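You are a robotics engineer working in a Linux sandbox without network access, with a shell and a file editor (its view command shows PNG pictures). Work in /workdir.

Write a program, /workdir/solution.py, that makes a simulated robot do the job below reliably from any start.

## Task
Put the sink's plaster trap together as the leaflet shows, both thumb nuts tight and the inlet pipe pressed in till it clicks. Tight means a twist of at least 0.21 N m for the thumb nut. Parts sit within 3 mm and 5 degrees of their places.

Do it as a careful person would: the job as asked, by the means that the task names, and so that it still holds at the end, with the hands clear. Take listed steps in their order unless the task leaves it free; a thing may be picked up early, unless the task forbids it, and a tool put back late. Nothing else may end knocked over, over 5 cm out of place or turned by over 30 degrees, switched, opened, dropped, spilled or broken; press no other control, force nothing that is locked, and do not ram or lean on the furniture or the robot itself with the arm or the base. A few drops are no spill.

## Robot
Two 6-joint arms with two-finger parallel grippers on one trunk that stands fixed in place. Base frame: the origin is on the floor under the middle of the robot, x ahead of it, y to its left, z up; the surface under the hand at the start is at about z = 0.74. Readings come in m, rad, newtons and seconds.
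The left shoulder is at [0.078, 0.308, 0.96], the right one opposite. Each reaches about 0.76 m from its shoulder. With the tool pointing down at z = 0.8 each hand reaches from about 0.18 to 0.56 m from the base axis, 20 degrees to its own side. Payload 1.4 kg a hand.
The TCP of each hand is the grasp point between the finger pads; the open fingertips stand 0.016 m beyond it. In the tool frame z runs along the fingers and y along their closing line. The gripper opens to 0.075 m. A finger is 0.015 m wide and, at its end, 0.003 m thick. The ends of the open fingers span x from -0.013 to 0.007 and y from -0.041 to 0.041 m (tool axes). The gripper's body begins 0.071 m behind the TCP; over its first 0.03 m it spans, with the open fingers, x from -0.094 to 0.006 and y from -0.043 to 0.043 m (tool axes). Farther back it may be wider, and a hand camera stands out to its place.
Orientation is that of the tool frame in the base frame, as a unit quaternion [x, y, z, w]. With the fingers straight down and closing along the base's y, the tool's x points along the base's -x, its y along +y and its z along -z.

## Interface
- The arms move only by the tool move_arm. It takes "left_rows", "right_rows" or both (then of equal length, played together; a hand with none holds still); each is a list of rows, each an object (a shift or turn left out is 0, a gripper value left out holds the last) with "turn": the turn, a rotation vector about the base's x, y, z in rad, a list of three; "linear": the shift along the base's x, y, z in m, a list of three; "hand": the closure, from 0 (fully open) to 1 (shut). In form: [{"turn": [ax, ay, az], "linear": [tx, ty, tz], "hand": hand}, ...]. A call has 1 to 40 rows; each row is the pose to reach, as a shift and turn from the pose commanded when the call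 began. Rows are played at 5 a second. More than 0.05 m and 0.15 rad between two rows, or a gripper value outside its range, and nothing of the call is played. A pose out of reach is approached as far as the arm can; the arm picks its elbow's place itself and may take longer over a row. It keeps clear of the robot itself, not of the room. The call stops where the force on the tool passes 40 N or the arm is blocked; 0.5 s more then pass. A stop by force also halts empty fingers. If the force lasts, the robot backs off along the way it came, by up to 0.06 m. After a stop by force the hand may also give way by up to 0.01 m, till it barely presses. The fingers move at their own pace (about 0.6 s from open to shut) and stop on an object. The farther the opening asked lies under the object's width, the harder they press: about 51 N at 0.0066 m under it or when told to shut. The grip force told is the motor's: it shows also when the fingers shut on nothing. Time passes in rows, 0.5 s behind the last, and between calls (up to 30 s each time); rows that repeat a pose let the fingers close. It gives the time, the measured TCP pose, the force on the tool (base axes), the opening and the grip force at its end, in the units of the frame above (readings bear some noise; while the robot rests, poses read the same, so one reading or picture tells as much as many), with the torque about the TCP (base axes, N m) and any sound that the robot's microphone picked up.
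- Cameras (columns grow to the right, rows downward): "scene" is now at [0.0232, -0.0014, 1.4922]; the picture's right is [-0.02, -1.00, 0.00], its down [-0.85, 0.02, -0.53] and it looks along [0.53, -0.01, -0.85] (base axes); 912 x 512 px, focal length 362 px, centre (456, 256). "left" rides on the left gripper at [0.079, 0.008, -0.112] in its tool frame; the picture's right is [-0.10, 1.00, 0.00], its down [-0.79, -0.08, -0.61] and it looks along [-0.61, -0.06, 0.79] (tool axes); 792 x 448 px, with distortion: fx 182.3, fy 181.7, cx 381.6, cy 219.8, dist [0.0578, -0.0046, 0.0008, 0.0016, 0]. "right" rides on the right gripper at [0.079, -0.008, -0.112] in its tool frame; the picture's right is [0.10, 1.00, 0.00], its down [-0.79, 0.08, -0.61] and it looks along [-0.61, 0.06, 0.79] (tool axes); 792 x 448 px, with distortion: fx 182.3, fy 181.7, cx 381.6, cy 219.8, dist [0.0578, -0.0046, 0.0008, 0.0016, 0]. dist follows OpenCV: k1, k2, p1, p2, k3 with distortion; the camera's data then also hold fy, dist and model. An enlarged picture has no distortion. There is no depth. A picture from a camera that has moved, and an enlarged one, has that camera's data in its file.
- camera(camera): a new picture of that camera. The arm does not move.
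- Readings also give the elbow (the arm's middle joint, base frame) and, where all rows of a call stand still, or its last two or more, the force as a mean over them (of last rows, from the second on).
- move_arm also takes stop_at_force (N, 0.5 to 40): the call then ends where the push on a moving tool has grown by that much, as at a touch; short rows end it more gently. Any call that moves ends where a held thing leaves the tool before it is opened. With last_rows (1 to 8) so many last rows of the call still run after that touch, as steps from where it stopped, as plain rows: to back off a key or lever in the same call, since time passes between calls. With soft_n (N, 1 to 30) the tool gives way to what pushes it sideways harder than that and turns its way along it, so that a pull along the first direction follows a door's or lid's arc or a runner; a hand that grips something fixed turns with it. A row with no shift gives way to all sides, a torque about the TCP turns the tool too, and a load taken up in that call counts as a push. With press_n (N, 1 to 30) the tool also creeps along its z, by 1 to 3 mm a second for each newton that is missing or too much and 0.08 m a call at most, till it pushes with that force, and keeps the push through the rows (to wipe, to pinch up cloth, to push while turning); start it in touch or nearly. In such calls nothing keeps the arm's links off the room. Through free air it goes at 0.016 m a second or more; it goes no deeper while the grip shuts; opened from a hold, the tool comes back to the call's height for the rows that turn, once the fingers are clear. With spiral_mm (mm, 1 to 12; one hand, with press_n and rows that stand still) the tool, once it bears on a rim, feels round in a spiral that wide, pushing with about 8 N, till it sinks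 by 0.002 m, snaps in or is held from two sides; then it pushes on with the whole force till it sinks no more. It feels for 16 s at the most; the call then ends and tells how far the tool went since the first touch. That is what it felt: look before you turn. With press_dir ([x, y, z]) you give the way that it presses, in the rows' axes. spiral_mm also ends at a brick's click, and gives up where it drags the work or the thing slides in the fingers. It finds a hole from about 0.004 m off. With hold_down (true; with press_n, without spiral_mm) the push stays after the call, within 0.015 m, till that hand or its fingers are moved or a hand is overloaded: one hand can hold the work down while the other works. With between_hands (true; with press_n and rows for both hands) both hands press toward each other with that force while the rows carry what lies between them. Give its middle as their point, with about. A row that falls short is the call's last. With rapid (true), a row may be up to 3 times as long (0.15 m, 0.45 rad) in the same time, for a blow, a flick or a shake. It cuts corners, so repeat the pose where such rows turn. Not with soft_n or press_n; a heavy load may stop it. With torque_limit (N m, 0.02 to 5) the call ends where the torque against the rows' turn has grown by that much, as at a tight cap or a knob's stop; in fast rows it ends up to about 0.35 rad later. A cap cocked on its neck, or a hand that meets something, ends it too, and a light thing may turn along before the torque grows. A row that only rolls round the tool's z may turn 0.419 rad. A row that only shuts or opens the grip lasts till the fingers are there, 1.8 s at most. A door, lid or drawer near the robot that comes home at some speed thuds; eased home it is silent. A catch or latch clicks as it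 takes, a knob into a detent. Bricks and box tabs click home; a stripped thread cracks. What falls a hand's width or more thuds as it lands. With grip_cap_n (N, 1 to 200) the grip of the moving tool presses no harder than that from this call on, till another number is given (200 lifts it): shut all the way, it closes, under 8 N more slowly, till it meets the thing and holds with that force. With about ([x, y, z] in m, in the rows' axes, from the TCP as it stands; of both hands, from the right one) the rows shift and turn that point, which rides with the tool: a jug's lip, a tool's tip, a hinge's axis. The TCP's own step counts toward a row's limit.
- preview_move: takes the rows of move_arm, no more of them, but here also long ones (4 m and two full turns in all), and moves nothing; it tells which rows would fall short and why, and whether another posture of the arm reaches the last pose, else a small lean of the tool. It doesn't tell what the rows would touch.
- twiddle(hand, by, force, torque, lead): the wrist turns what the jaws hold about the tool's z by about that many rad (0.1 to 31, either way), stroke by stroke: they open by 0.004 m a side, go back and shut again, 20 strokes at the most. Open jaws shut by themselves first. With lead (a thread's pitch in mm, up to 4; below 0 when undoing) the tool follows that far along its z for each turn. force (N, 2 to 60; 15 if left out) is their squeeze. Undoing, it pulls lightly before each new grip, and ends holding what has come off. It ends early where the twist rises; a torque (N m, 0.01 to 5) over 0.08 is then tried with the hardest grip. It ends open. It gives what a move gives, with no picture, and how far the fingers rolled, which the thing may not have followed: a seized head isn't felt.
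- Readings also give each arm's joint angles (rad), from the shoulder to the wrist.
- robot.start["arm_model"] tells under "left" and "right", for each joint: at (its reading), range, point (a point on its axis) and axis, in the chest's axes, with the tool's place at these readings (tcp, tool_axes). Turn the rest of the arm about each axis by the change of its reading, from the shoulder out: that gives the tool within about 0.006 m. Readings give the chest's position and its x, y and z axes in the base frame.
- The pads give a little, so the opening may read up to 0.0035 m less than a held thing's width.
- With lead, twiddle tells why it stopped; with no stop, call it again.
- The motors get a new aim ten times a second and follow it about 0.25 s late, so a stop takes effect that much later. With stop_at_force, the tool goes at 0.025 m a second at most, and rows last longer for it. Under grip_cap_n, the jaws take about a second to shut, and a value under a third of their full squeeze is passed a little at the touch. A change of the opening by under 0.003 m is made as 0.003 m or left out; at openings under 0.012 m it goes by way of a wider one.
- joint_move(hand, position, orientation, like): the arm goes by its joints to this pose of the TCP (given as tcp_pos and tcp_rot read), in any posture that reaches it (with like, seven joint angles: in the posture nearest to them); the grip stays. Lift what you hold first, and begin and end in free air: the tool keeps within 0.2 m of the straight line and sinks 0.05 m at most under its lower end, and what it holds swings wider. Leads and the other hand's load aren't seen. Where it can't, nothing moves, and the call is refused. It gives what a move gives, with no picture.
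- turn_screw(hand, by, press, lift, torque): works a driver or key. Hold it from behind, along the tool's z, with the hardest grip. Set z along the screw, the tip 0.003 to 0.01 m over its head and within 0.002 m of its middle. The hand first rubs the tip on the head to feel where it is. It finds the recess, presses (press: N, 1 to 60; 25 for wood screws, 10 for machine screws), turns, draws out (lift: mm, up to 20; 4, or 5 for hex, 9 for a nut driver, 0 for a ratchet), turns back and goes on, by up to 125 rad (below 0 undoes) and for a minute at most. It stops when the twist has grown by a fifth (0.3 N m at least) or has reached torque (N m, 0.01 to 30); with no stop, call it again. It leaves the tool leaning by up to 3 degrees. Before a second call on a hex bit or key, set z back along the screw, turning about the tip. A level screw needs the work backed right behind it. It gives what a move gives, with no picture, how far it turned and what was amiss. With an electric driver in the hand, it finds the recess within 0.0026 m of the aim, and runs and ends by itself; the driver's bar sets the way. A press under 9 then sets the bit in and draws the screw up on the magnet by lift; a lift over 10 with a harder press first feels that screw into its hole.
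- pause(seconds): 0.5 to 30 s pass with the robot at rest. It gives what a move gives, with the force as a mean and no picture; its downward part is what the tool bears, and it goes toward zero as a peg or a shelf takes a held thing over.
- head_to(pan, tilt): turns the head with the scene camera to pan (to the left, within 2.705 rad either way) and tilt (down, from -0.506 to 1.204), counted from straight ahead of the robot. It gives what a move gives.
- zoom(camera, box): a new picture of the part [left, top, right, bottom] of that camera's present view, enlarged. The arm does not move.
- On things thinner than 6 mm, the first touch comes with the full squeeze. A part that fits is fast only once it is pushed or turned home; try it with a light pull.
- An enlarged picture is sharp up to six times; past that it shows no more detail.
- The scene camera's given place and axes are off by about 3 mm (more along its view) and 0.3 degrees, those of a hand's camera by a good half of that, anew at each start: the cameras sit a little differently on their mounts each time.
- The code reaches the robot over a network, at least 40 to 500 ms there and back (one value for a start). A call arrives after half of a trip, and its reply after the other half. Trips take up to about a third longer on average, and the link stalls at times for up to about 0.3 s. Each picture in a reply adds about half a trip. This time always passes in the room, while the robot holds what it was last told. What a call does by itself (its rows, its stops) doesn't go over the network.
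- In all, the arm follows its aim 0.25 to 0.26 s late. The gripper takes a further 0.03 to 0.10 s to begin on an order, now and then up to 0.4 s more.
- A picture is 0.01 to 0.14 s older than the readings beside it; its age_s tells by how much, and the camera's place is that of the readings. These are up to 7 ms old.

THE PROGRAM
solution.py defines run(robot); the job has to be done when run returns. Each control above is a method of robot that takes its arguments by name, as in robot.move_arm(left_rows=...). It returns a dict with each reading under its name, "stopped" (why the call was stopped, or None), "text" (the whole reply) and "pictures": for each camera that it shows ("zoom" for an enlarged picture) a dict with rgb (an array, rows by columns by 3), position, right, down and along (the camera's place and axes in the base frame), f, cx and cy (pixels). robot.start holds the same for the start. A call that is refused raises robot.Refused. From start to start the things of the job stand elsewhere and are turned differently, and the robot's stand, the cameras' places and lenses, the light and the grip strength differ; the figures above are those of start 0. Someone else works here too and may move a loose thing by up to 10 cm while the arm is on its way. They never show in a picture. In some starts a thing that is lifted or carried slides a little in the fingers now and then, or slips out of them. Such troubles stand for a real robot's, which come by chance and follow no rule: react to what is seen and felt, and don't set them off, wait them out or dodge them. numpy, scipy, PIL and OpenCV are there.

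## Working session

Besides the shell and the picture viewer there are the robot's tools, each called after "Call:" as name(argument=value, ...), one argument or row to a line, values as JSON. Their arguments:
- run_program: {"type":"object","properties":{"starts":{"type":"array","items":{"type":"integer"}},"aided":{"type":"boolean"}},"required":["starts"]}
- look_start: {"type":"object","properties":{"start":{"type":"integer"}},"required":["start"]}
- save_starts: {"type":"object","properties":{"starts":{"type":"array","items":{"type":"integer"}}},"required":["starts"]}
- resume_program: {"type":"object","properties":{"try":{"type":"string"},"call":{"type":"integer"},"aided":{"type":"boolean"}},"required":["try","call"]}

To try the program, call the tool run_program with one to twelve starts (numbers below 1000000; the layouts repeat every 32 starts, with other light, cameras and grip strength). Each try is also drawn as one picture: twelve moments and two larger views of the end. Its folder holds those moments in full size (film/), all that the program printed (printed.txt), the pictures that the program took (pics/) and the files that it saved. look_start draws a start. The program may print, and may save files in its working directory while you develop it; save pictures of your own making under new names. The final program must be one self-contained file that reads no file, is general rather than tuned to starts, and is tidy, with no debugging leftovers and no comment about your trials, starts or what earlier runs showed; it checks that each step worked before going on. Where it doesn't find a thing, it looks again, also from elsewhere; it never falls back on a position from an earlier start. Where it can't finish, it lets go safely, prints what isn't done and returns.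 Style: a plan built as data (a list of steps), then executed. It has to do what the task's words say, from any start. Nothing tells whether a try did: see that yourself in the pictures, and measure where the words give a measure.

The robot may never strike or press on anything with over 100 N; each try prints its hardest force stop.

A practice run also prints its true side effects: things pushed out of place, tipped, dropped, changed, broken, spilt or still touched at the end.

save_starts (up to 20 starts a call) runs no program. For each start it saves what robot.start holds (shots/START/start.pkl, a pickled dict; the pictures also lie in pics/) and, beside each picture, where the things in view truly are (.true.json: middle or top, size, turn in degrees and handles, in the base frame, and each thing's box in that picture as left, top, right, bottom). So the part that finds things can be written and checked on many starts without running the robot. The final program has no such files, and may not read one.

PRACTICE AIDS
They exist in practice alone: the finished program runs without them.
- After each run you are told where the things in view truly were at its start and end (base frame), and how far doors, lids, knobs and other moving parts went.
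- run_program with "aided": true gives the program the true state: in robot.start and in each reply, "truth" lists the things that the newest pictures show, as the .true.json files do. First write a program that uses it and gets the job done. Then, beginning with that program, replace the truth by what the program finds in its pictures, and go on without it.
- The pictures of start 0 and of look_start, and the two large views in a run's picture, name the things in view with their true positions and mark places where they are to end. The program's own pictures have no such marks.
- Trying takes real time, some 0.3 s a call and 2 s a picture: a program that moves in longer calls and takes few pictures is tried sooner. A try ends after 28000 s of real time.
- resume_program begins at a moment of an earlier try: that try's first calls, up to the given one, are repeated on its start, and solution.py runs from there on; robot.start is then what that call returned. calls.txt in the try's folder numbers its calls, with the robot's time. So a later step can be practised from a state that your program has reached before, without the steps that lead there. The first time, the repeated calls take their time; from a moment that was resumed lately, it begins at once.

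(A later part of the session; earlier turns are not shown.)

```bash
cd /workdir; cat src/g_plan.py
```

```text
# ---------------------------------------------------------------- ways to hold the parts

PAD = np.array([-2, 0, 8]) * MM
RELEASE_PLAY, APPROACH = 9 * MM, 45 * MM


def hold_at(point, heading, lean):
    """The tool with its pads at a point (mm): pointing down, leaned towards x, then turned about z."""
    return pose(np.array(point) * MM) @ spin(Z, heading * DEG) @ spin(Y, np.pi - lean * DEG) @ pose(-PAD)


@dataclass
class Grasp:
    """Tool poses in the part's frame: where the fingers shut, and where they then hold it. They come
    with so much play, and askew by so many degrees."""
    take: np.ndarray
    hold: np.ndarray
    play: float
    skew: float
    cost: float

    def askew(self):
        return self.skew > 5


def grasp(point, heading, lean, cost=0.0, skew=0):
    hold = hold_at(point, heading, lean)
    return Grasp(hold @ pose(PAD) @ spin(X, skew * DEG) @ pose(-PAD), hold, 0.04 if abs(skew) > 10 else 0.022,
                 abs(skew), cost + min((lean / 50) ** 2, 1) + (skew / 15) ** 2)


@dataclass
class Handling:
    """The grasps of a part, its width in them, its lift off the table and the poses it is set down in."""
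    grasps: list
    width: float
    lift: float
    stands: list = field(default_factory=list)

    def each(self, name):
        return np.array([getattr(grasp, name) for grasp in self.grasps])


def weir_handling(colour):
    """By the middle of the top edge, or, from afar, by a corner and askew."""
    top = WEIR_HEIGHTS[colour]
    return Handling([grasp((0, 0, top - 9), 90, lean) for lean in range(-40, 41, 10)]
                    + [grasp((0, -40, top - depth), 90, lean, 5 - depth / 3, skew) for depth, lean, skew
                       in product((6, 9), (40, 48, 54, 59, 63, 66), range(-42, 43, 3))], 5 * MM, 0.1)


def handlings():
    upright = [np.eye(4)]
    nut = Handling([grasp((0, 0, 11.5), 0, lean) for lean in (-30, -15, 0, 15, 25, 32, 38, 44, 50)],
                   28 * MM, 0.045, upright)
    return {
        **{colour + " weir": weir_handling(colour) for colour in SLOTS},
        "tank": Handling([grasp((0, y, 79), heading, lean) for y, heading, lean
                          in product((-68, 68), (90, 270), range(-50, 51, 10))], 29 * MM, 0.045),
        "lid": Handling([grasp((x, 0, 17 + abs(lean) / 17), heading, lean, (x / 40) ** 2) for x, heading, lean
                         in product((-12, 2, 18, 33), (0, 180), (-51, -45, -38, -30, -15, 0, 15, 30, 38, 45, 51))],
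                        14.5 * MM, 0.05, turned(np.eye(4), 30)),
        "basket": Handling([grasp((0, 0, 68), 0, lean) for lean in range(-150, 151, 10)], 48 * MM, 0.07,
                           upright * 4 + turned(lying(basket_shape(), 87 * DEG), 30)),
        "first nut": nut,
        "second nut": nut,
        "pipe": Handling([grasp((0, 0, 52), 0, lean) for lean in range(-150, 151, 10)], 42 * MM, 0.06,
                         upright * 4 + turned(lying(pipe_shape(), 83 * DEG), 30)),
    }


# ---------------------------------------------------------------- obstacles and reach

def shortage(value, least, ample):
    """A cost that grows from 0 to 1 as a value falls from ample to least, and is infinite below."""
    share = np.maximum(ample - value, 0) / (ample - least)
    return np.where(share > 1, np.inf, share ** 2)


def reach_cost(arm, tools, rise):
    """How hard it is for the arm to be at the tool poses and that far above them."""
    costs = []
    for height in (0, rise):
        _, spare, room = arm.reach(shifted(tools, Z * height))
        costs.append(2 * shortage(spare, 3 * MM, 0.035) + 2 * shortage(room, 0.08, 0.35))
    radius = np.linalg.norm(tools[..., :2, 3] - arm.links(PARK)[0, :2, 3], axis=-1)
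    return np.maximum(*costs) + 0.3 * radius


def surface(part, T=None, coarse=False):
    """Points on a part where it is, or at the given poses."""
    step = 2.5 * part.shape.step if coarse else 0.6 * part.shape.step
    return apply(part.pose() if T is None else T, part.shape.cloud(step))


class Terrain:
    """The heights of the things on the table, each widened by a few margins."""

    CELL, CORNER, CELLS = 2 * MM, np.array([-0.1, -0.8]), np.array([560, 800])
    MARGINS = np.array([2, 6, 12, 24]) * MM

    def __init__(self, *clouds):
        points = np.vstack(clouds)
        heights = np.zeros(self.CELLS, np.float32)
        np.maximum.at(heights.ravel(), self.index(points), points[:, 2])
        discs = [cv2.getStructuringElement(cv2.MORPH_ELLIPSE, (size, size))
                 for size in 2 * np.rint(self.MARGINS / self.CELL).astype(int) + 1]
        self.levels = [cv2.dilate(heights, disc).ravel() + np.float32(0.7 * margin)
                       for disc, margin in zip(discs, self.MARGINS)]

    def index(self, points):
        row, column = (np.clip((points[..., k] - self.CORNER[k]) / self.CELL, 0, self.CELLS[k] - 1).astype(np.int32)
                       for k in (0, 1))
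        return row * self.CELLS[1] + column

    def cost(self, poses, points, prices, above_table=-1.0):
        """For a cloud at each of the poses, the price of the widest margin that it keeps (or of none)."""
        kept = []
        for batch in np.array_split(poses.astype(np.float32), len(poses) // 500 + 1):
            p = np.swapaxes(batch[:, :3, :3] @ points.T.astype(np.float32) + batch[:, :3, 3:], 1, 2)
            cells, z = self.index(p), p[..., 2]
            kept.append(sum((z > level[cells]).all(1) for level in self.levels) * (z.min(1) > TABLE + above_table))
        return np.array(prices, float)[np.concatenate(kept)]

    def hand_cost(self, tools, opening):
        opening = round(opening / MM)
        cost = self.cost(tools, finger_points(opening), (np.inf, 1.5, 0.3, 0, 0), 0.5 * MM)
        free = np.isfinite(cost)
        lowest = apply(tools[free], palm_points(opening))[..., 2].min(1, initial=np.inf)
        cost[free] += (self.cost(tools[free], palm_points(opening), (np.inf, np.inf, 2.5, 0.6, 0))
                       + 2 * shortage(lowest - TABLE, 0, 0.018))
        return cost

    def arm_cost(self, arm, q, opening):
        *frames, tools = arm.links(q)
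        cost = self.hand_cost(tools, opening)
        for shape, poses in zip(LINK_SHAPES[1:], frames[1:]):
            free = np.isfinite(cost)
            cost[free] += self.cost(poses[free], shape.cloud(0.036), (np.inf, np.inf, np.inf, 1, 0))
        return cost

    def grasp_cost(self, arm, tools, opening, rise):
        """The cost of reach and of tight spots for an array of tool poses."""
        cost = reach_cost(arm, tools, rise)
        free = np.isfinite(cost)
        cost[free] += self.arm_cost(arm, arm.reach(tools[free])[0], opening)
        return cost


# ---------------------------------------------------------------- routes

HOP_COST, DRAG_COST = 3.0, 3.0
SAG = 25 * MM


@dataclass(eq=False)
class Step:
    """A part, its seat in the tank's frame and the skill that fastens it. Steps with one number may go in
    any order. Heights count from the seat: the part comes down from hover, meets its guides at mouth
    and is well in them at inside. It may be let go at any of the drops."""
    number: int
    name: str
    part: Part
    seat: np.ndarray
    hover: float
    mouth: float
    inside: float
    fasten: str = "lower"
    most_lean: float = 50 * DEG
    drops: tuple = (0.0,)
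    done: bool = False

    def entered(self):
        return isinstance(self.part.parent, Part) and (self.part.relative() - self.seat)[2, 3] < self.inside


@dataclass
class Hop:
    """One carry. Its goal is on the table or, with a step, in the tank's frame."""
    arm: Arm
    part: Part
    grasp: Grasp
    goal: np.ndarray
    step: Step = None


def variants(part, poses):
    """The poses with each of the turns that make no difference to the part."""
    count = part.shape.symmetry
    return poses[..., None, :, :] @ spin(Z, np.arange(count) * 2 * np.pi / count)


class Planner:
    """Chooses arms, grasps, resting places and paths."""

    def __init__(self, world):
        self.world, self.arms, self.tank = world, list(world.arms.values()), world.tank
        self.handlings = handlings()
        self.failures = []

    def terrain(self, but=()):
        held = [arm.held for arm in self.arms]
        return Terrain(self.world.clutter + Z * 0.04, *map(surface, self.world.known([*but, *held])))

    def table(self, terrain, part, poses, taking, rise):
        """Costs by arm, pose, grasp and variant of taking the part at, or bringing it to, the poses."""
        handling = self.handlings[part.name]
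        tools = variants(part, poses)[:, None] @ handling.each("take" if taking else "hold")[:, None]
        plays = handling.each("play") if taking else np.full(len(handling.grasps), RELEASE_PLAY)
        costs = np.empty((2, *tools.shape[:3]))
        for play in set(plays):
            costs[:, :, plays == play] = [terrain.grasp_cost(arm, tools[:, plays == play], handling.width + play, rise)
                                          for arm in self.arms]
        return costs + taking * handling.each("cost")[:, None]

    def take_costs(self, part, without=()):
        """By arm, grasp and variant, for the part where it is. A full hand can only keep what it has."""
        handling = self.handlings[part.name]
        costs = self.table(self.terrain(without), part, part.steadied()[None], True, APPROACH)[:, 0]
        for hop in self.failures:
            if hop.part is part:
                unlike = np.array([np.hypot(gap(grasp.hold, hop.grasp.hold)[1] / DEG, grasp.skew - hop.grasp.skew)
                                   for grasp in handling.grasps])
                costs[self.arms.index(hop.arm)] += 0.3 + np.exp(-(unlike[:, None] / 12) ** 2)
        costs[[bool(arm.held) or part.parent in self.arms for arm in self.arms]] = np.inf
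        if part.parent in self.arms:
            unlike = np.abs(handling.each("hold") @ part.relative() - np.eye(4)).sum((1, 2))
            costs[self.arms.index(part.parent), unlike.argmin()] = 0
        return costs

    def easiest_first(self, steps):
        """Sort the steps that are due by how well their parts can be taken."""
        due = [step for step in steps if step.number == steps[0].number]
        steps[:len(due)] = sorted(due, key=lambda step: self.take_costs(step.part).min() if step.part.known() else np.inf)

    def movable(self, steps):
        return [step for step in steps if step.part.known() and step.part.parent is None
                and self.handlings[step.part.name].stands and np.isfinite(self.take_costs(step.part)).any()]

    def seat_costs(self, step, places, mind_others):
        """By arm, place of the tank, grasp and variant; also the poses of the variants in the tank's frame.
        What stands round the tank may be left out of account."""
        handling, tank = self.handlings[step.part.name], self.tank.pose()
        opening = handling.width + RELEASE_PLAY
        drops = np.repeat(step.drops, step.part.shape.symmetry)
        seats = shifted(np.tile(variants(step.part, step.seat), (len(step.drops), 1, 1)), drops[:, None] * Z)
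        holds, which = np.unique(handling.each("hold").round(9), axis=0, return_inverse=True)
        tools = seats @ holds[:, None]
        inside = [part for part in self.world.known([step.part]) if part.root() is self.tank]
        base = Terrain(*map(surface, inside)).hand_cost((tank @ tools).reshape(-1, 4, 4), opening).reshape(tools.shape[:2])
        base += drops / 0.02
        base[tilt_of(tools @ spin(Y, np.pi)) > step.most_lean + DEG] = np.inf
        free = np.isfinite(base)
        rise = (step.hover - np.broadcast_to(drops, base.shape)[free])[:, None]
        rolls = (-90, 0, 90) if step.fasten == "screw" else (0,)
        costs = np.full((2, len(places), *base.shape), np.inf)
        placed, others = places[:, None] @ tools[free], mind_others and self.terrain([step.part, *inside])
        for arm, cost in zip(self.arms, costs):
            reach = np.max([reach_cost(arm, placed @ spin(Z, roll * DEG), rise) for roll in rolls], 0)
            if others:
                within = np.isfinite(reach)
                reach[within] += others.arm_cost(arm, arm.reach(placed[within])[0], opening) / 2
            cost[:, free] = base[free] + reach
        return costs[:, :, which.ravel()], seats

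    def spots(self, terrain, part):
        """Poses in which the part can be set down clear of everything, and their costs."""
        stands = self.handlings[part.name].stands or turned(np.eye(4), 30, 180)
        grid = product(np.arange(0.21, 0.62, 0.025), np.arange(-0.315, 0.32, 0.035), stands)
        poses = np.array([shifted(T, (x, y, TABLE)) for x, y, T in grid]).reshape(-1, 4, 4)
        cloud = surface(part, np.eye(4), coarse=True)
        cost = terrain.cost(poses, cloud, (np.inf, np.inf, np.inf, 1, 0))
        cost[~self.world.on_top(apply(poses, np.clip(cloud, -0.07, 0.07) * (1, 0.7, 1)), 0.012).all(1)] = np.inf
        for hop in self.failures:
            if not hop.step:
                cost += 3 * (np.linalg.norm((poses - hop.goal)[:, :3, 3], axis=1) < 0.07)
        free = np.random.default_rng(0).permutation(np.flatnonzero(np.isfinite(cost)))[:500]
        return poses[free], cost[free]

    def resting_place(self, arm):
        """The easiest pose in which the arm can put down what it holds."""
        part, terrain, handling = arm.held, self.terrain(), self.handlings[arm.held.name]
        spots, costs = self.spots(terrain, part)
        goals = variants(part, spots).reshape(-1, 4, 4)
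        costs = np.repeat(costs, part.shape.symmetry) + terrain.grasp_cost(
            arm, goals @ inv(part.relative()), handling.width + RELEASE_PLAY, handling.lift)
        if not np.isfinite(costs).any():
            raise Trouble(f"there is no room to put the {part.name} down")
        return goals[costs.argmin()]

    def route(self, step, place=None, swept=None):
        """The first hop of the cheapest chain of carries that seats the part. With a place for the tank
        and the points that it sweeps on its way there, the part waits clear of those."""
        part, handling = step.part, self.handlings[step.part.name]
        terrain, take = self.terrain(but=[part]), self.take_costs(part)
        seat, seats = self.seat_costs(step, (self.tank.pose() if place is None else place)[None], place is None)
        seat = seat[:, 0]
        chains = [] if swept is not None else [(seat, seats, step)]
        if handling.stands and not step.entered() and (not chains or (take.min(2) + seat.min(2)).min() > HOP_COST):
            spots, spot_costs = self.spots(terrain, part)
            give = self.table(terrain, part, spots, False, handling.lift) + spot_costs[:, None, None]
            again = give.min(3) + handling.each("cost") + HOP_COST
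            to_go = seat.min(2)
            extra = 0 if swept is None else Terrain(swept).cost(
                spots, surface(part, np.eye(4), coarse=True), (np.inf, np.inf, np.inf, 3, 0))
            for _ in range(2 * bool(len(spots))):
                resting = (again + to_go[:, None]).min((0, 2)) + extra
                onward = (give + resting[:, None, None]).swapaxes(1, 2).reshape(*to_go.shape, -1)
                chains.append((onward, variants(part, spots).reshape(-1, 4, 4), None))
                to_go, extra = onward.min(2), 0
        totals = np.array([take.min(2) + costs.min(2) for costs, _, _ in chains])
        if not np.isfinite(totals).any():
            raise Trouble(f"there is no way to bring the {part.name} to its place")
        chain, a, g = np.unravel_index(totals.argmin(), totals.shape)
        (costs, goals, seating), chosen = chains[chain], handling.grasps[g]
        chosen = replace(chosen, take=variants(part, np.eye(4))[take[a, g].argmin()] @ chosen.take)
        return Hop(self.arms[a], part, chosen, goals[costs[a, g].argmin()], seating)

    def step_costs(self, step, places, mind_others=True):
        """What a step would cost with the tank at each of the places."""
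        take = self.take_costs(step.part).min(2) if step.part.known() else np.inf
        if not np.isfinite(take).any():
            take = np.full((2, 1), HOP_COST)
        if self.handlings[step.part.name].stands:
            take = np.minimum(take, take.min() + HOP_COST + self.handlings[step.part.name].each("cost"))
        return (self.seat_costs(step, places, mind_others)[0].min(3) + take[:, None]).min((0, 2))

    def drag(self, steps, clear_of=None):
        """A hop that brings the tank to where the steps are easiest, or one that clears its way there;
        None if it is best left where it is. It may have to end clear of some points."""
        world, here = self.world, self.tank.pose()
        if clear_of is None and self.step_costs(steps[0], here[None])[0] < HOP_COST:
            return None
        grid = product(np.arange(0.28, 0.58, 0.025), np.arange(-0.24, 0.25, 0.03), np.arange(-60, 61, 15) * DEG)
        places = np.array([here] + [on_table(x, y, yaw_of(here) + turn) for x, y, turn in grid])
        cloud = surface(self.tank, np.eye(4), coarse=True)
        places = places[world.on_top(apply(places, cloud[cloud[:, 2] < MM]), 0.012).all(1)
                        | (np.arange(len(places)) == 0)]
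        ways = np.array([[between(here, T, share) for share in (0.2, 0.4, 0.6, 0.8, 1)] for T in places])
        movable = self.movable(steps)
        fixed = self.terrain([step.part for step in movable] + [part for part in world.parts if part.root() is self.tank])
        cost = fixed.cost(ways.reshape(-1, 4, 4), cloud, (np.inf, np.inf, 3, 1, 0)).reshape(-1, 5).max(1)
        cost[0] = 0
        places, ways, cost = (a[np.isfinite(cost)] for a in (places, ways, cost))
        pull = self.table(fixed, self.tank, places, False, 0.045)[..., 0] + self.take_costs(self.tank)[:, None, :, 0]
        blocked = np.array([Terrain(surface(step.part)).cost(ways.reshape(-1, 4, 4), cloud, (1, 1, 1, 0, 0))
                            .reshape(-1, 5).max(1) for step in movable]).reshape(-1, len(places))
        cost += DRAG_COST + pull.min((0, 2)) + HOP_COST * blocked.sum(0)
        cost[0] = 0
        if clear_of is not None:
            cost += Terrain(clear_of).cost(places, cloud, (np.inf, np.inf, np.inf, 1, 0))
        free = np.isfinite(cost)
        cost[free] += self.step_costs(steps[0], places[free])
        free = np.isfinite(cost)
        for step in steps[1:]:
            later = np.minimum(self.step_costs(step, places[free], False), 100)
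            cost[free] += np.minimum(later, later.min(initial=100) + 2 * DRAG_COST)
        while best := cost.argmin():
            if not blocked[:, best].any():
                a, g = np.unravel_index(pull[:, best].argmin(), pull[:, best].shape)
                return Hop(self.arms[a], self.tank, self.handlings["tank"].grasps[g], places[best])
            swept = np.vstack([surface(self.tank, between(here, places[best], share)) for share in np.linspace(0, 1, 9)])
            with suppress(Trouble):
                return self.route(movable[blocked[:, best].argmax()], places[best], swept)
            cost[blocked.any(0) & (np.linalg.norm((places - places[best])[:, :3, 3], axis=1) < 0.045)] = np.inf
        return None

    def make_room(self, steps):
        """A hop that takes away what keeps the hands from the first step's part; None if nothing does."""
        part = steps[0].part
        now = self.take_costs(part)
        if now.min() < HOP_COST or part.parent:
            return None
        movable = self.movable(steps[1:])
        without = [step.part for step in movable]
        costs = self.take_costs(part, without)
        if tank_in_way := not np.isfinite(costs).any():
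            costs = self.take_costs(part, without + [other for other in self.world.parts if other.root() is self.tank])
        a, g, variant = np.unravel_index(costs.argmin(), costs.shape)
        if not costs.min() + HOP_COST < now[a].min():
            return None
        tool = variants(part, part.steadied())[variant] @ self.handlings[part.name].grasps[g].take
        hand = apply(tool, hand_shape(70, True).cloud(5 * MM))
        hand = hand[hand[:, 2] < TABLE + 0.12]
        if tank_in_way:
            return self.drag(steps, hand)
        nearest = min(movable, key=lambda step: distance.cdist(surface(step.part, coarse=True), hand).min())
        return self.route(nearest, self.tank.pose(), hand)

    def next_hop(self, steps):
        return self.make_room(steps) or self.drag(steps) or self.route(steps[0])

    def path(self, arm, goal, opening):
        """Joint angles to pass through to get to the goal with a wide berth."""
        terrain, start = self.terrain(), arm.joints()

        def detours(q):
            above, spare, room = arm.reach(np.array([shifted(arm.links(q)[3], Z * up) for up in (0.05, 0.12)]))
            raised = list(above[(spare > 3 * MM) & (room > 0.03)])
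            return [[]] + [[via] for via in raised] + [
                before + [tucked(q)] for before in [[]] + [[via] for via in raised]]

        def leg_cost(a, b):
            length = gap(forward(arm.side, a), forward(arm.side, b))[0] + 0.15 * np.abs(b - a).max()
            q = np.linspace(a, b, int(length / 0.012) + 2)
            tools, width = arm.links(q)[3], round(opening / MM)
            clouds = [finger_points(width)] + ([surface(arm.held, arm.held.relative(), True)] if arm.held else [])
            tight = terrain.arm_cost(arm, q, opening) + sum(
                terrain.cost(tools, cloud, (np.inf, 8, 3, 0.5, 0), 0.01) for cloud in clouds)
            tight += terrain.cost(shifted(tools, -Z * SAG), clouds[-1], (4, 3, 2, 0.5, 0))
            return length * (1 + 4 * np.minimum(tight, 1000).mean()) + 0.05, np.isfinite(tight[1:]).all()

        best, legs = (np.inf, None), {}
        for out, back in product(detours(start), detours(goal)):
            points = [start, *out, *back[::-1], goal]
                key = a.tobytes() + b.tobytes()
                legs[key] = legs.get(key) or leg_cost(a, b)
            costs, free = zip(*(legs[a.tobytes() + b.tobytes()] for a, b in zip(points, points[1:])))
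            if all(free) and sum(costs) < best[0]:
                best = sum(costs), points[1:]
        if best[1] is None:
            raise Trouble(f"the {arm.side} arm finds no free way")
        return best[1]


def assembly(world):
    """The plan: the steps of the leaflet, in its order."""
    def at(x=0, y=0, z=0):
        return pose(np.array([x, y, z]) * MM)

    lid_top = RIM + LID_THICKNESS
    return [
        *(Step(1, f"slide the {weir.name} into its slots", weir, at(x=slot, z=FLOOR), 0.105, 0.08, 0.07,
               most_lean=70 * DEG, drops=(0, 0.015, 0.03, 0.045)) for weir, slot in zip(world.weirs, SLOTS.values())),
        Step(2, "stand the basket in its ring", world.basket, at(x=INLET_X, z=FLOOR), 0.105, 0.0094, 0.003),
        Step(3, "put the lid on", world.lid, at(z=RIM), 0.045, 0.02, 0.01, most_lean=52 * DEG),
        *(Step(4, f"tighten the {nut.name}", nut, at(y=y, z=lid_top), 0.045, 0.016, 0.009, "screw", 0)
          for nut, y in zip(world.nuts, (-STUD_Y, STUD_Y))),
        Step(5, "press the inlet pipe in", world.pipe, at(x=INLET_X, z=lid_top + 1), 0.045, 0.015, 0.006,
             "press", 20 * DEG),
    ]
```

```bash
cd /workdir; cat dev/hooks.py; cat dev/head.py; cat dev/ov.sh; cat dev/lg.py; cat dev/tru.py; cat solution.py
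```

```text
"""Development logging and overlays, patched onto trap.py."""
import sys,time,pickle,os,numpy as np,cv2,trap
from trap import *
from PIL import Image
np.set_printoptions(precision=1,suppress=True,linewidth=170)
KEEP={'dir':None,'depth':0}
def short(T): return '(%.1f %.1f %.1f y%.1f t%.1f)'%(*(T[:3,3]*1000),yaw_of(T)/DEG,tilt_of(T)/DEG)
def say(*a): print('  '*KEEP['depth']+' '.join(map(str,a)))
def overlay(view,items,path):
    im=np.clip(view.rgb,0,255).astype(np.uint8).copy()
    for pixels,col in items:
        for u in pixels:
            if abs(u).max()<3000: cv2.circle(im,(int(u[0]*16),int(u[1]*16)),14,col,-1,cv2.LINE_AA,4)
    Image.fromarray(im).save(path,quality=88)
def show(h,tank):
    if h is None: return 'NONE'
    t=h.part.pose()@h.grasp.take;g=(h.goal if h.step is None else tank.pose()@h.goal);gt=g@h.grasp.hold
    return '%s %s take%s q%s spare %.0f -> %s %s q%s spare %.0f'%(h.arm.side,h.part.name+(' skew %d'%h.grasp.skew if h.grasp.skew else ''),short(t@spin(Y,np.pi)),h.arm.reach(t)[0]/DEG//1,h.arm.reach(t)[1]*1000,'seat' if h.step else 'spot',short(g),h.arm.reach(gt)[0]/DEG//1,h.arm.reach(gt)[1]*1000)
def wrap(cls,name,before=None,after=None):
    if not hasattr(cls,name): return
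    f=getattr(cls,name)
    def g(self,*a,**k):
        if before: say(before(self,*a,**k));KEEP['depth']+=1
        try: r=f(self,*a,**k)
        except Trouble as e:
            if not getattr(e,'told',0): say('TROUBLE',name,e);e.told=1
            raise
        finally: KEEP['depth']-=bool(before)
        if after:
            m=after(self,r,*a,**k)
            if m: say(m)
        return r
    setattr(cls,name,g)
def armstate(a,r,what):
    n=getattr(a.world.robot,'n',0);s='%s #%d %s at %s err %s'%(what,n,a.side[0],a.pose()[:3,3]*1000,(a.pose()-a.target())[:3,3]*1000)
    if r: s+=' F %s w %.1f'%(np.array(r[a.side+'_wrist_force']),a.opening*1000)+(' STOP '+r['stopped'] if r['stopped'] else '')
    if r and r.get('heard'): s+=' sound '+str(r['heard'])
    w=a.world
    if a.held and a.held is not w.tank and w.tank.local is not None and a.held.local is not None:
        T=inv(w.tank.pose())@a.held.pose()
        if np.abs(T[:2,3]).max()<.1: s+=' in tank '+short(T)
    return s
def install(save=None):
    KEEP['dir']=save
    fit0=World.fit;pic0=World.picture
    def picture(self,*a,**k):
        v=pic0(self,*a,**k);v.n=getattr(self.robot,'n',0);v.items=[];return v
    def fit(self,view,part):
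        pred=self.prediction(view,part)[0]();f=fit0(self,view,part)
        if f is None: say('. #%d %s %s: none'%(getattr(view,'n',0),view.camera,part.name));return f
        if KEEP['dir'] and hasattr(view,'n'):
            solids=[c.cell_contents for c in self.hider(view,[part]).__closure__][0]
            names={id(p.shape):p.name for p in self.parts}
            pickle.dump(dict(n=view.n,part=part.name,camera=view.camera,pred=pred,C=f.C,support=f.support,cov=1.5*self.belief.uncertainty(*self.prediction(view,part))+np.diag(spread(.3,.15)**2),cam=self.camera_pose(view.camera,view.reported),solids=[(names.get(id(sh)) or (sh.boxes,sh.tubes),T) for sh,T in solids]),open(KEEP['dir']+'/fits.pkl','ab'))
        m=part.shape.middle;d=(apply(f.C,m)-apply(pred,m))@self.camera_pose(view.camera,view.reported)[:3,:3].T
        say('. #%d %s %s: sup %.2f shown %.2f d %s r %.1f'%(getattr(view,'n',0),view.camera,part.name,f.support,f.shown,d*1000,part.shape.turn_between(pred,f.C)/DEG))
        if KEEP['dir'] and hasattr(view,'items'):
            view.items=[i for i in view.items if i[2] is not part]+[(edge_model(view,part.shape,f.C,self.hider(view,[part]))[0],(255,0,255) if f.support>SEEN else (255,0,0),part)]
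            overlay(view,[i[:2] for i in view.items],'%s/o%04d.jpg'%(KEEP['dir'],view.n))
        return f
    World.fit=fit;World.picture=picture
    for name in('go','slide','shake','grip','bear'): wrap(Arm,name,after=lambda s,r,*a,name=name,**k:armstate(s,r,name))
    if not hasattr(trap,'Fitter'): return
    for name in('take','work_loose','lift','seat','set_down','drag','release','survey','enter','lower','stroke','screw','press','withdraw','hunt','inspect'): wrap(Fitter,name,before=lambda s,*a,name=name,**k:name.upper())
    wrap(Fitter,'make',before=lambda s,h:'HOP '+show(h,s.tank))
    wrap(Arm,'anchor',after=lambda s,r:armstate(s,None,'anchor')+' behind %s lead %s'%(s.behind()/DEG,s.lead[:,0]/DEG))
    wrap(Arm,'roll_torque',after=lambda s,r,reply:'> %.0f:%.2f'%(s.roll(),r))
    wrap(Fitter,'inspect',after=lambda s,r,step:'off %s %s %s'%(step.part.name,step.part.parent is s.tank and round(s.height(step)/MM,1),step.done))
    wrap(Fitter,'survey',after=lambda s,r,a:'offsets %s base %s'%(a.offsets()/DEG,a.belief[a.side+' base']/spread(1,1)))
    wrap(World,'take_stock',before=lambda s,*a:'STOCK',after=lambda s,r,*a:'known '+' '.join(p.name+short(p.pose()) for p in s.known())+' clutter %d'%len(s.clutter))
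def checkpoint(f,extra=None):
    r=f.world.robot;f.world.robot=None;pickle.dump((f,extra),open('ck_%d.pkl'%r.n,'wb'));f.world.robot=r;say('CHECKPOINT',r.n)
def restore(run,n,robot):
    f,extra=pickle.load(open('/workdir/runs/%s/ck_%d.pkl'%(run,n),'rb'));f.world.robot=robot;robot.n=n;f.planner=Planner(f.world)
    if not hasattr(f,'unsurveyed'): f.unsurveyed=[]
    f.hops=f.troubles=0
    class Stub: start=pickle.load(open('/workdir/shots/0/start.pkl','rb'))
    for p,q in zip(f.world.parts,World(Stub).parts): p.shape,p.rests,p.sway=q.shape,(q.rests if len(q.rests) else p.rests),q.sway
    return f,extra
def fits(run,folder=None):
    """The dumped fits of a run, each with its view() and hidden()."""
    import rec
    class Stub: start=pickle.load(open('/workdir/shots/0/start.pkl','rb'))
    shapes={p.name:p.shape for p in World(Stub).parts};L=rec.load('/workdir/runs/'+run)
    first=len(open('/workdir/runs/'+run+'/calls.txt').readlines())-(len(L)-1);out=[];f=open((folder or '/workdir/runs/'+run+'/ov')+'/fits.pkl','rb')
    while True:
        try: d=pickle.load(f)
        except EOFError: return out
        def solid(x):
            if isinstance(x,str): return shapes[x]
            s=Shape();s.boxes,s.tubes=x;return s
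        d['shape']=shapes[d['part']]
        d['view']=lambda d=d:View(d['camera'],list(rec.filled(L[d['n']-first][2])['pictures'].values())[0])
        d['hidden']=lambda points,d=d:np.any([solid(x).hides(apply(T,points),T[:3,3]) for x,T in d['solids']],0)
        out.append(d)
def truth(w,*names):
    r=w.call('camera',camera='scene');T=r.get('truth') or [];T=T if isinstance(T,list) else T.get('things',[])
    tank=[t for t in T if t['name']=='trap tank']
    if not tank: return say('truth: no tank')
    B=on_table(*tank[0]['centre'][:2],tank[0]['yaw']*DEG)@pose((-.0135,0,0))
    say('TRUTH tank',tank[0]['centre'],tank[0]['yaw'],tank[0]['tilt'],'|',' '.join('%s %s y%s t%s'%(t['name'],apply(inv(B),t['centre'])*1000,t['yaw'],t['tilt']) for t in T if any(n in t['name'] for n in names) and np.abs(apply(inv(B),t['centre'])[:2]).max()<.1))
def harness(robot,resume=None,skip=(),checks=True,upto=9,most=5000):
    """Runs the real job with logging; resume=(run,n) goes on from a checkpoint."""
    import rec,traceback
    out=sys.stdout;sys.stdout=open('log.txt','w',buffering=1);os.mkdir('ov');install('ov');robot=rec.Recorder(robot)
    stock=World.take_stock;box={}
    def take_stock(w):
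        if checks and not box.pop('fresh',0): checkpoint(box['f'],box['steps'])
        stock(w)
    World.take_stock=take_stock
    try:
        if resume:
            f,steps=restore(*resume,robot);box['fresh']=1;new=assembly(f.world)
            if isinstance(steps,list):
                old={x.name:x for x in steps};steps=[s for s in new if s.name in old]
                for s in steps: s.done=getattr(old[s.name],'done',False)
            else: steps=[s for s in new if s.part.parent is not f.tank]
        else: f=Fitter(robot);steps=assembly(f.world);f.begin()
        steps[:]=[s for s in steps if s.part.name not in skip];box.update(f=f,steps=steps)
        advance=Fitter.advance
        def limited(self,steps):
            if steps[0].number>upto or robot.n>most: steps.clear()
            else: say('AT #%d'%robot.n,time.strftime('%H:%M:%S'),'cpu %.0f'%time.process_time());advance(self,steps)
        Fitter.advance=limited
        f.carry_out(steps);print('FINAL #%d'%robot.n)
    except Exception: traceback.print_exc(limit=-3,file=sys.stdout)
import os;os.environ['OMP_NUM_THREADS']='1'
import sys; sys.path.insert(0,'/workdir/dev')
from trap import *
import rec,hooks,time,traceback
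#!/bin/bash
# ov.sh run: troubles per start
for d in /workdir/runs/$1*; do echo -n "${d##*/}: hops $(grep -c '^HOP' $d/log.txt) done $(grep -c ^Done $d/log.txt) "; awk '{if(match($0,/#[0-9]+/)) n=substr($0,RSTART,RLENGTH)} /^Trying again/{sub(/Trying again: (the )?/,""); if($0!=p) printf "| %s %s ",n,$0; p=$0} /^HOP/{p=""} /Error|Refused/{print} /^FINAL/&&/False/{print}' $d/log.txt; echo; done
"""lg.py run [from-call [to-call]] [-v]: the log, without the routine lines"""
import sys,re,glob
args=[a for a in sys.argv[1:] if a[0]!='-'];verbose='-v' in sys.argv;brief='-b' in sys.argv
for path in sorted(glob.glob('/workdir/runs/'+args[0]+'*/log.txt')):
    print('==',path.split('/')[-2]);n=0;lo=int(args[1]) if len(args)>1 else 0;hi=int(args[2]) if len(args)>2 else 1e9;sect=''
    for l in open(path):
        l=l.rstrip();m=re.search(r'#(\d+)|CHECKPOINT (\d+)',l);s=l.strip()
        if m: n=int(m.group(1) or m.group(2))
        if not lo<=n<=hi: continue
        if re.fullmatch('[A-Z_]+',s): sect=s
        if not verbose:
            if s.startswith(('known','offsets','AT #')) or re.fullmatch('[A-Z_]+',s): continue
            if s.startswith('. #'):
                m=re.search(r'sup (\S+) shown (\S+) d \[(.*)\] r (\S+)',s)
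                if not m or brief or (float(m.group(1))>.35 and max(abs(float(x)) for x in m.group(3).split())<5): continue
            elif s.startswith(('go','slide','grip','shake','bear')) and 'STOP' not in s and 'ound' not in s and (brief or sect not in('SEAT','ENTER','SCREW','PRESS','TIGHTEN','START_THREAD')): continue
            if s.startswith('HOP'): s=re.sub(r' q\[[^\]]*\]','',s)
            if s.startswith('> '): print(s[2:],end=' ');continue
            if s.startswith('CHECK'): print('ck',n,end='  ');continue
        print(re.sub(r' +',' ',s if not verbose else l).replace('[ ','[')[:200 if not s.startswith('known') else 600])
"""tru.py run from to name...: true poses at each picture"""
import sys,rec,numpy as np
run=sys.argv[1];lo,hi=int(sys.argv[2]),int(sys.argv[3]);names=sys.argv[4:]
L=rec.load('/workdir/runs/'+run);first=len(open('/workdir/runs/'+run+'/calls.txt').readlines())-(len(L)-1);last={}
for k,(n,kw,r) in enumerate(L):
    if not lo<=k+first<=hi or not r.get('truth'): continue
    T=r['truth'];T=T if isinstance(T,list) else T.get('things',[])
    out=[]
    for t in T:
        if any(x in t['name'] for x in names):
            s='%s (%s) y%s t%s'%(t['name'],' '.join('%.0f'%(1000*c) for c in t.get('centre',t.get('top'))),t.get('yaw'),t.get('tilt'))
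            key=t['name']+str([u for u in T if u['name']==t['name']].index(t))
            if last.get(key)!=s: out.append(s)
            last[key]=s
    if out: print('#%d'%(k+first),' | '.join(out))
import os;os.environ['OMP_NUM_THREADS']='1'
import sys; sys.path.insert(0,'/workdir/dev')
from trap import *
import rec,hooks,time,traceback
def run(robot): hooks.harness(robot, upto=1)
```

```bash
cd /workdir; for r in runs/035_start{43,11,2,6,34,38} runs/038* runs/039*; do [ -f $r/log.txt ] && { echo "== $r"; grep -E '^HOP.*weir|^Trying|^Done.*weir' $r/log.txt | sed -E 's/ -> .*//; s/ +/ /g; s/Done: slide the (.*) weir.*/  OK \1/' ; }; done 2>/dev/null | cut -c1-150; cat runs/039_start107/calls.txt | head -3; ls -la --time-style=full-iso runs/038*/calls.txt runs/037*/calls.txt runs/039*/calls.txt | awk '{print $7,$9}'
```

```text
== runs/035_start43
HOP left yellow weir skew 24 take(655.2 50.0 805.0 y-92.8 t62.7) q[ 15. 70. 53. 3. 49. -42.] spare 31
  OK yellow
HOP left blue weir skew 30 take(694.0 49.7 814.3 y-90.9 t67.1) q[ 14. 81. 32. 5. 51. -35.] spare 7
Trying again: the left arm does not reach the place.
HOP left blue weir skew 30 take(701.8 49.5 814.9 y-79.9 t64.0) q[ 14. 88. 13. 21. 50. -33.] spare -13
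Trying again: the left arm was held up on its way.
HOP left blue weir skew 30 take(701.8 49.5 814.9 y-79.9 t64.0) q[ 14. 88. 13. 21. 50. -33.] spare -13
Trying again: the blue weir is not where it was.
HOP left blue weir skew 39 take(700.8 48.6 815.7 y-82.8 t59.1) q[ 17. 87. 13. 22. 65. -37.] spare -1
Trying again: the blue weir is not in the fingers.
HOP left blue weir skew 33 take(703.9 58.0 813.3 y-81.2 t68.7) q[ 13. 86. 23. 7. 50. -29.] spare 2
Trying again: the blue weir is not in the fingers.
HOP right blue weir skew 30 take(697.7 -46.8 816.4 y87.6 t53.2) q[ 17. 73. 38. 20. 61. -46.] spare 12
  OK blue
HOP right green weir skew 39 take(732.0 -43.7 795.0 y90.6 t63.2) q[ 17. 78. 41. 0. 65. -39.] spare 15
  OK green
Trying again: the left arm does not reach the place.
== runs/038_start102
HOP left yellow weir skew 24 take(652.3 46.8 807.3 y-89.9 t45.6) q[ 19. 65. 52. 22. 65. -53.] spare 30
  OK yellow
HOP left blue weir skew 24 take(692.0 48.0 814.5 y-91.5 t65.9) q[ 13. 73. 46. 4. 46. -39.] spare 21
  OK blue
HOP left green weir skew 39 take(729.7 46.8 795.0 y-90.2 t62.9) q[ 16. 80. 36. 3. 65. -39.] spare 10
Trying again: the green weir sticks.
HOP left green weir skew 39 take(729.9 41.3 794.9 y-92.9 t64.3) q[ 17. 79. 39. -2. 66. -39.] spare 13
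Trying again: the fingers miss the green weir.
HOP left green weir skew 36 take(726.1 47.0 793.9 y-102.3 t70.4) q[ 15. 76. 50. -15. 60. -38.] spare 27
  OK green
== runs/038_start107
HOP left yellow weir skew 30 take(648.9 45.9 808.4 y-92.0 t60.3) q[ 17. 66. 60. -2. 58. -42.] spare 42
Trying again: the yellow weir sticks.
HOP left yellow weir skew 24 take(649.2 40.7 804.6 y-88.5 t65.2) q[ 14. 72. 49. 2. 46. -37.] spare 10
  OK yellow
HOP right blue weir skew 30 take(688.6 -47.7 815.5 y90.4 t59.6) q[ 16. 68. 52. 5. 58. -42.] spare 29
  OK blue
HOP right green weir skew 39 take(726.9 -47.0 795.7 y89.8 t58.5) q[ 18. 82. 29. 11. 69. -43.] spare 5
Trying again: the fingers miss the green weir.
HOP right green weir skew 39 take(722.8 -47.0 795.4 y92.0 t60.0) q[ 18. 78. 39. 4. 70. -43.] spare 13
Trying again: the right arm does not reach the place.
HOP right green weir skew 36 take(724.6 -47.6 793.3 y101.3 t70.0) q[ 16. 77. 48. -14. 60. -37.] spare 24
  OK green
== runs/038_start130
HOP left yellow weir skew 18 take(659.4 42.8 805.1 y-93.1 t61.3) q[ 15. 69. 53. 10. 45. -46.] spare 30
Trying again: the yellow weir is not in the fingers.
HOP left blue weir skew 27 take(697.9 42.5 814.4 y-92.8 t66.9) q[ 14. 73. 48. -1. 49. -36.] spare 23
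HOP left blue weir take(386.1 -15.8 866.1 y-59.3 t19.9) q[ 43. 35. 84. 41. 84. -15.] spare 94
Trying again: the fingers miss the blue weir.
HOP right blue weir take(391.0 -23.8 868.5 y120.5 t20.2) q[ 38. 37. 78. 60. 70. -82.] spare 81
Trying again: the fingers miss the blue weir.
HOP right blue weir take(387.8 -18.1 869.5 y-59.1 t0.2) q[35. 37. 79. 62. 89. 94.] spare 82
Trying again: the fingers miss the blue weir.
HOP left blue weir take(387.1 -17.0 868.2 y-59.4 t9.8) q[ 44. 46. 64. 59. 87. -15.] spare 50
Trying again: the fingers miss the blue weir.
HOP left blue weir take(385.9 -14.9 867.1 y-58.7 t29.8) q[ 42. 27. 98. 25. 82. -15.] spare 134
Trying again: the fingers miss the blue weir.
HOP right blue weir take(391.7 -24.8 867.5 y119.2 t30.2) q[ 33. 36. 81. 59. 59. -85.] spare 88
Trying again: the blue weir is not where it was.
HOP left yellow weir take(600.5 40.3 807.8 y2.6 t40.0) q[ 30. 61. 55. 27. 111. 26.] spare 34
Trying again: the yellow weir is not where it was.
== runs/038_start43
HOP left yellow weir skew 30 take(654.3 49.4 808.4 y-92.3 t60.4) q[ 17. 65. 60. -2. 59. -42.] spare 43
Trying again: the yellow weir sticks.
HOP left blue weir skew 39 take(693.9 49.0 814.0 y-96.5 t69.2) q[ 17. 71. 55. -14. 63. -35.] spare 33
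Trying again: the blue weir sticks.
HOP right blue weir skew 36 take(693.5 -48.3 819.8 y91.5 t52.8) q[ 20. 65. 55. 8. 73. -50.] spare 34
Trying again: the blue weir is not in the fingers.
HOP right blue weir skew 36 take(692.6 -42.1 819.6 y91.3 t52.8) q[ 20. 66. 53. 9. 74. -49.] spare 31
  OK blue
HOP right yellow weir skew 39 take(721.6 -43.8 806.7 y89.1 t52.7) q[ 19. 80. 27. 20. 75. -49.] spare 4
Trying again: the right arm does not reach the place.
HOP right yellow weir skew 39 take(723.0 -43.5 807.1 y96.0 t62.8) q[ 18. 71. 51. -5. 71. -45.] spare 28
Trying again: the right arm does not reach the place.
HOP right green weir skew 42 take(731.8 -42.9 799.8 y86.2 t51.7) q[ 20. 87. 13. 28. 76. -47.] spare -9
Trying again: the fingers miss the green weir.
HOP right yellow weir skew 39 take(719.9 -31.3 806.3 y92.3 t60.3) q[ 19. 74. 43. 2. 71. -43.] spare 18
Trying again: the right arm does not reach the place.
HOP left green weir skew 39 take(696.9 95.5 794.2 y-103.7 t67.6) q[ 12. 72. 56. -13. 57. -45.] spare 36
Trying again: the left arm does not reach the place.
HOP left green weir skew 33 take(713.9 99.2 810.0 y-95.4 t64.8) q[ 13. 74. 47. -5. 65. -44.] spare 11
Trying again: the left arm does not reach the place.
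HOP left green weir skew 39 take(714.4 98.2 814.4 y-89.8 t64.3) q[ 14. 73. 48. -5. 68. -40.] spare 12
Trying again: the green weir is not where it was.
HOP left green weir skew 42 take(716.7 97.4 815.6 y-85.3 t59.8) q[ 16. 75. 40. 5. 75. -42.] spare 2
Trying again: the fingers miss the green weir.
== runs/038_start75
HOP right yellow weir skew 24 take(650.4 -45.0 807.2 y91.3 t46.6) q[ 19. 63. 56. 18. 66. -53.] spare 36
  OK yellow
HOP right blue weir skew 30 take(689.4 -45.4 816.1 y90.4 t54.9) q[ 17. 70. 45. 14. 62. -47.] spare 19
  OK blue
HOP right green weir skew 45 take(727.5 -44.3 799.0 y90.0 t57.3) q[ 20. 79. 36. 7. 79. -47.] spare 10
  OK green
== runs/038_start98
HOP left yellow weir skew 18 take(657.7 44.5 805.1 y-93.2 t61.3) q[ 15. 68. 54. 9. 45. -46.] spare 32
  OK yellow
HOP right blue weir skew 33 take(695.1 -49.9 815.3 y90.8 t60.9) q[ 17. 69. 52. 1. 60. -41.] spare 29
  OK blue
HOP right green weir skew 45 take(733.2 -49.1 795.3 y89.8 t61.8) q[ 19. 81. 34. 3. 74. -41.] spare 6
Trying again: the green weir is not in the fingers.
HOP left green weir skew 30 take(725.7 89.5 794.1 y-96.1 t67.9) q[ 12. 74. 53. -12. 58. -38.] spare 30
  OK green
== runs/039_start102
HOP left yellow weir skew 21 take(652.1 47.5 806.4 y-92.0 t52.3) q[ 17. 64. 58. 14. 56. -51.] spare 39
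Trying again: the yellow weir does not go in.
HOP left yellow weir skew 42 take(199.7 457.9 1039.4 y52.1 t43.4) q[-26. 4. 94. 97. 130. 35.] spare 124
  OK yellow
HOP left blue weir skew 24 take(690.9 48.0 814.5 y-91.5 t65.9) q[ 12. 72. 48. 4. 45. -39.] spare 23
Trying again: the blue weir does not go in.
HOP left blue weir skew 42 take(196.0 458.9 1039.6 y51.8 t44.0) q[-25. 2. 97. 95. 131. 36.] spare 131
  OK blue
HOP left green weir skew 36 take(729.0 47.0 795.1 y-90.4 t61.9) q[ 16. 82. 31. 8. 62. -40.] spare 6
  OK green
== runs/039_start107
HOP left yellow weir skew 30 take(648.9 45.9 808.4 y-92.0 t60.3) q[ 17. 66. 60. -2. 58. -42.] spare 42
Trying again: the yellow weir does not go in.
HOP left yellow weir skew 42 take(160.7 463.6 1036.1 y52.4 t43.6) q[-26. 2. 98. 95. 131. 36.] spare 135
  OK yellow
HOP left blue weir skew 36 take(688.0 45.8 813.7 y-91.9 t71.3) q[ 15. 76. 47. -12. 55. -29.] spare 6
Trying again: the fingers miss the blue weir.
HOP left blue weir skew 39 take(693.2 45.2 815.0 y-83.3 t63.7) q[ 16. 79. 34. 6. 62. -33.] spare -7
Trying again: the blue weir does not go in.
HOP left blue weir skew 42 take(161.3 461.6 1032.2 y52.8 t43.7) q[-25. 0. 100. 92. 131. 37.] spare 142
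  OK blue
HOP right green weir skew 39 take(727.0 -47.0 795.7 y90.2 t58.8) q[ 18. 81. 33. 9. 69. -43.] spare 7
Trying again: the green weir is not in the fingers.
HOP right green weir skew 42 take(722.4 -30.3 795.0 y94.9 t63.6) q[ 21. 76. 46. -7. 74. -42.] spare 21
Trying again: the green weir is not in the fingers.
Trying again: there is no way to bring the green weir to its place.
Trying again: there is no way to bring the green weir to its place.
HOP left green weir skew 27 take(672.1 104.3 795.3 y-78.2 t61.4) q[ 14. 65. 66. -12. 71. -35.] spare 53
Trying again: the fingers miss the green weir.
HOP left green weir skew 42 take(713.3 102.5 798.1 y-81.4 t63.9) q[ 14. 76. 45. -5. 72. -35.] spare 4
Trying again: the left arm does not reach the place.
HOP right green weir skew 42 take(726.4 -5.7 800.0 y98.6 t66.9) q[ 22. 80. 40. -7. 73. -40.] spare 14
Trying again: the fingers miss the green weir.
Trying again: there is no way to bring the green weir to its place.
1 5.4 s move_arm
2 6.3 s joint_move
3 9.9 s move_arm
00:00:00.000000000 runs/037_start102/calls.txt
00:00:00.000000000 runs/037_start107/calls.txt
00:00:00.000000000 runs/037_start130/calls.txt
00:00:00.000000000 runs/037_start134/calls.txt
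00:00:00.000000000 runs/037_start139/calls.txt
00:00:00.000000000 runs/037_start43/calls.txt
00:00:00.000000000 runs/037_start75/calls.txt
00:00:00.000000000 runs/037_start98/calls.txt
00:00:00.000000000 runs/038_start102/calls.txt
00:00:00.000000000 runs/038_start107/calls.txt
00:00:00.000000000 runs/038_start130/calls.txt
00:00:00.000000000 runs/038_start43/calls.txt
00:00:00.000000000 runs/038_start75/calls.txt
00:00:00.000000000 runs/038_start98/calls.txt
00:00:00.000000000 runs/039_start102/calls.txt
00:00:00.000000000 runs/039_start107/calls.txt
```

```bash
cd /workdir; cat src/a_geometry.py | sed -n 1,163p | grep -v '^\s*$' | cut -c1-170
```

```text
"""Assemble the plaster trap: weirs, strainer basket, lid, thumb nuts and inlet pipe.
Parts are found and measured by fitting their edges to the pictures. Every carry is planned
against a height map of the table, and every fit is aimed by looking at the held part and
its seat in the same pictures. Lengths are in metres unless a name or a docstring says mm.
"""
import re
from contextlib import suppress
from dataclasses import dataclass, field, replace
from functools import cache
from itertools import product
import cv2
import numpy as np
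from scipy import ndimage
from scipy.spatial import distance
from scipy.spatial.transform import Rotation
MM = 0.001
DEG = np.pi / 180
TABLE = 0.74
X, Y, Z = np.eye(3)
class Trouble(Exception):
    """A step could not be carried out as planned."""
# ---------------------------------------------------------------- rigid motions
def pose(shift=(0, 0, 0), turn=(0, 0, 0)):
    """Homogeneous transform from a shift and a rotation vector."""
    T = np.eye(4)
    T[:3, :3] = cv2.Rodrigues(np.array(turn, float))[0]
    T[:3, 3] = shift
    return T
def spin(axis, angle):
    """A turn about an axis through the origin, or a stack of them for an array of angles."""
    x, y, z = axis
    K = np.array([[0, -z, y, 0], [z, 0, -x, 0], [-y, x, 0, 0], [0, 0, 0, 0]])
    angle = np.asarray(angle, float)[..., None, None]
    return np.eye(4) + np.sin(angle) * K + (1 - np.cos(angle)) * (K @ K)
def from_axes(x, y, z, origin):
    T = np.eye(4)
    T[:3] = np.column_stack([x, y, z, origin])
    u, _, v = np.linalg.svd(T[:3, :3])
    T[:3, :3] = u @ v
    return T
def inv(T):
    return np.linalg.inv(T)
def twist(x):
    return pose(x[:3], x[3:])
def untwist(T):
    return np.r_[T[:3, 3], Rotation.from_matrix(T[:3, :3]).as_rotvec()]
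def apply(T, points):
    """Transform points by one pose or by a stack of poses."""
    points = np.asarray(points, float)
    shift = T[..., None, :3, 3] if points.ndim > 1 else T[..., :3, 3]
    return points @ np.swapaxes(T[..., :3, :3], -1, -2) + shift
def shifted(T, by):
    T = T.copy()
    T[..., :3, 3] += by
    return T
def gap(A, B):
    """Distance and angle between two poses."""
    x = untwist(inv(A) @ B)
    return np.linalg.norm(x[:3]), np.linalg.norm(x[3:])
def between(A, B, share):
    turn = Rotation.from_matrix(B[:3, :3] @ A[:3, :3].T).as_rotvec()
    T = pose(turn=turn * share) @ A
    T[:3, 3] = A[:3, 3] + share * (B[:3, 3] - A[:3, 3])
    return T
def yaw_of(T):
    return np.arctan2(T[..., 1, 0], T[..., 0, 0])
def tilt_of(T):
    return np.arccos(np.clip(T[..., 2, 2], -1, 1))
def on_table(x, y, yaw=0.0):
    return pose((x, y, TABLE), Z * yaw)
# ---------------------------------------------------------------- arm kinematics
BASE = np.array([0.06, -0.3, 0.96])
SHOULDER, UPPER_ARM, WRIST_LINK = 0.02, 0.264, 0.074
FOREARM, FOREARM_BEND = np.hypot(0.06, 0.245), np.arctan2(0.06, 0.245)
TCP_OFFSET = np.array([0.044, 0.0, 0.1663])
JOINT_MIN = np.array([-2.583, -1.536, 0.035, -1.536, 0.035, -2.059])
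JOINT_MAX = np.array([3.019, 2.059, 3.054, 1.536, 3.107, 2.059])
DECK_CORNER = np.array([0.162, 0.848])
HAND_BALLS = np.array([(-29, 0, -54, 78), (86, 0, -110, 28), (-44, 0, -200, 80)]) * MM
MIRROR = np.diag([1.0, -1.0, 1.0, 1.0])
SIDES = ("left", "right")
def links(side, q):
    """Poses of the shoulder, elbow, wrist and tool for six joint angles, or for rows of them."""
    q = np.transpose(q)
    shoulder = shifted(spin(Z, q[0]), BASE) @ shifted(spin(Y, q[1]), X * SHOULDER)
    elbow = shoulder @ shifted(spin(Y, q[2]), Z * UPPER_ARM)
    wrist = elbow @ shifted(spin(Y, q[3]), (-0.06, 0, 0.245))
    tool = wrist @ shifted(spin(X, q[4] - np.pi / 2), Z * WRIST_LINK) @ spin(Z, q[5]) @ pose(TCP_OFFSET)
    frames = np.array([shoulder, elbow, wrist, tool])
    return MIRROR @ frames @ MIRROR if side == "left" else frames
def forward(side, q):
    return links(side, q)[3]
def body_gap(T):
    """How far the right hand at T stays from the robot's deck and from its own shoulder."""
    balls = apply(T, HAND_BALLS[:, :3])
    deck = np.linalg.norm(np.maximum(balls[..., ::2] - DECK_CORNER, 0), axis=-1) - HAND_BALLS[:, 3]
    return np.minimum(deck.min(-1), np.linalg.norm(balls[..., 2, :] - BASE, axis=-1) - 0.19)
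def inverse(side, T):
    """Joint angles for a tool pose (or a stack of them), and by what length it is within reach."""
    if side == "left":
        T = MIRROR @ T @ MIRROR
    R = T[..., :3, :3]
    centre = T[..., :3, 3] - R @ TCP_OFFSET - BASE
    heading = np.arctan2(centre[..., 1], centre[..., 0])
    c, s = np.cos(heading), np.sin(heading)
    across = c[..., None] * R[..., 1, :] - s[..., None] * R[..., 0, :]
    pitch = np.arctan2(c * R[..., 0, 2] + s * R[..., 1, 2], R[..., 2, 2])
    pitch = np.where(pitch < -1, pitch + 2 * np.pi, pitch)
    out = np.hypot(centre[..., 0], centre[..., 1]) - SHOULDER - WRIST_LINK * np.sin(pitch)
    up = centre[..., 2] - WRIST_LINK * np.cos(pitch)
    reach = np.hypot(out, up)
    bend = np.arccos(np.clip(
        (reach ** 2 - UPPER_ARM ** 2 - FOREARM ** 2) / (2 * UPPER_ARM * FOREARM), -1, 1))
    shoulder = np.arctan2(out, up) - np.arctan2(
        FOREARM * np.sin(bend), UPPER_ARM + FOREARM * np.cos(bend))
    elbow = bend + FOREARM_BEND
    q = np.stack([heading, shoulder, elbow, pitch - shoulder - elbow,
                  np.arccos(np.clip(across[..., 2], -1, 1)),
                  np.arctan2(across[..., 0], across[..., 1])], -1)
    return q, np.minimum(UPPER_ARM + FOREARM - reach, body_gap(T))
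```

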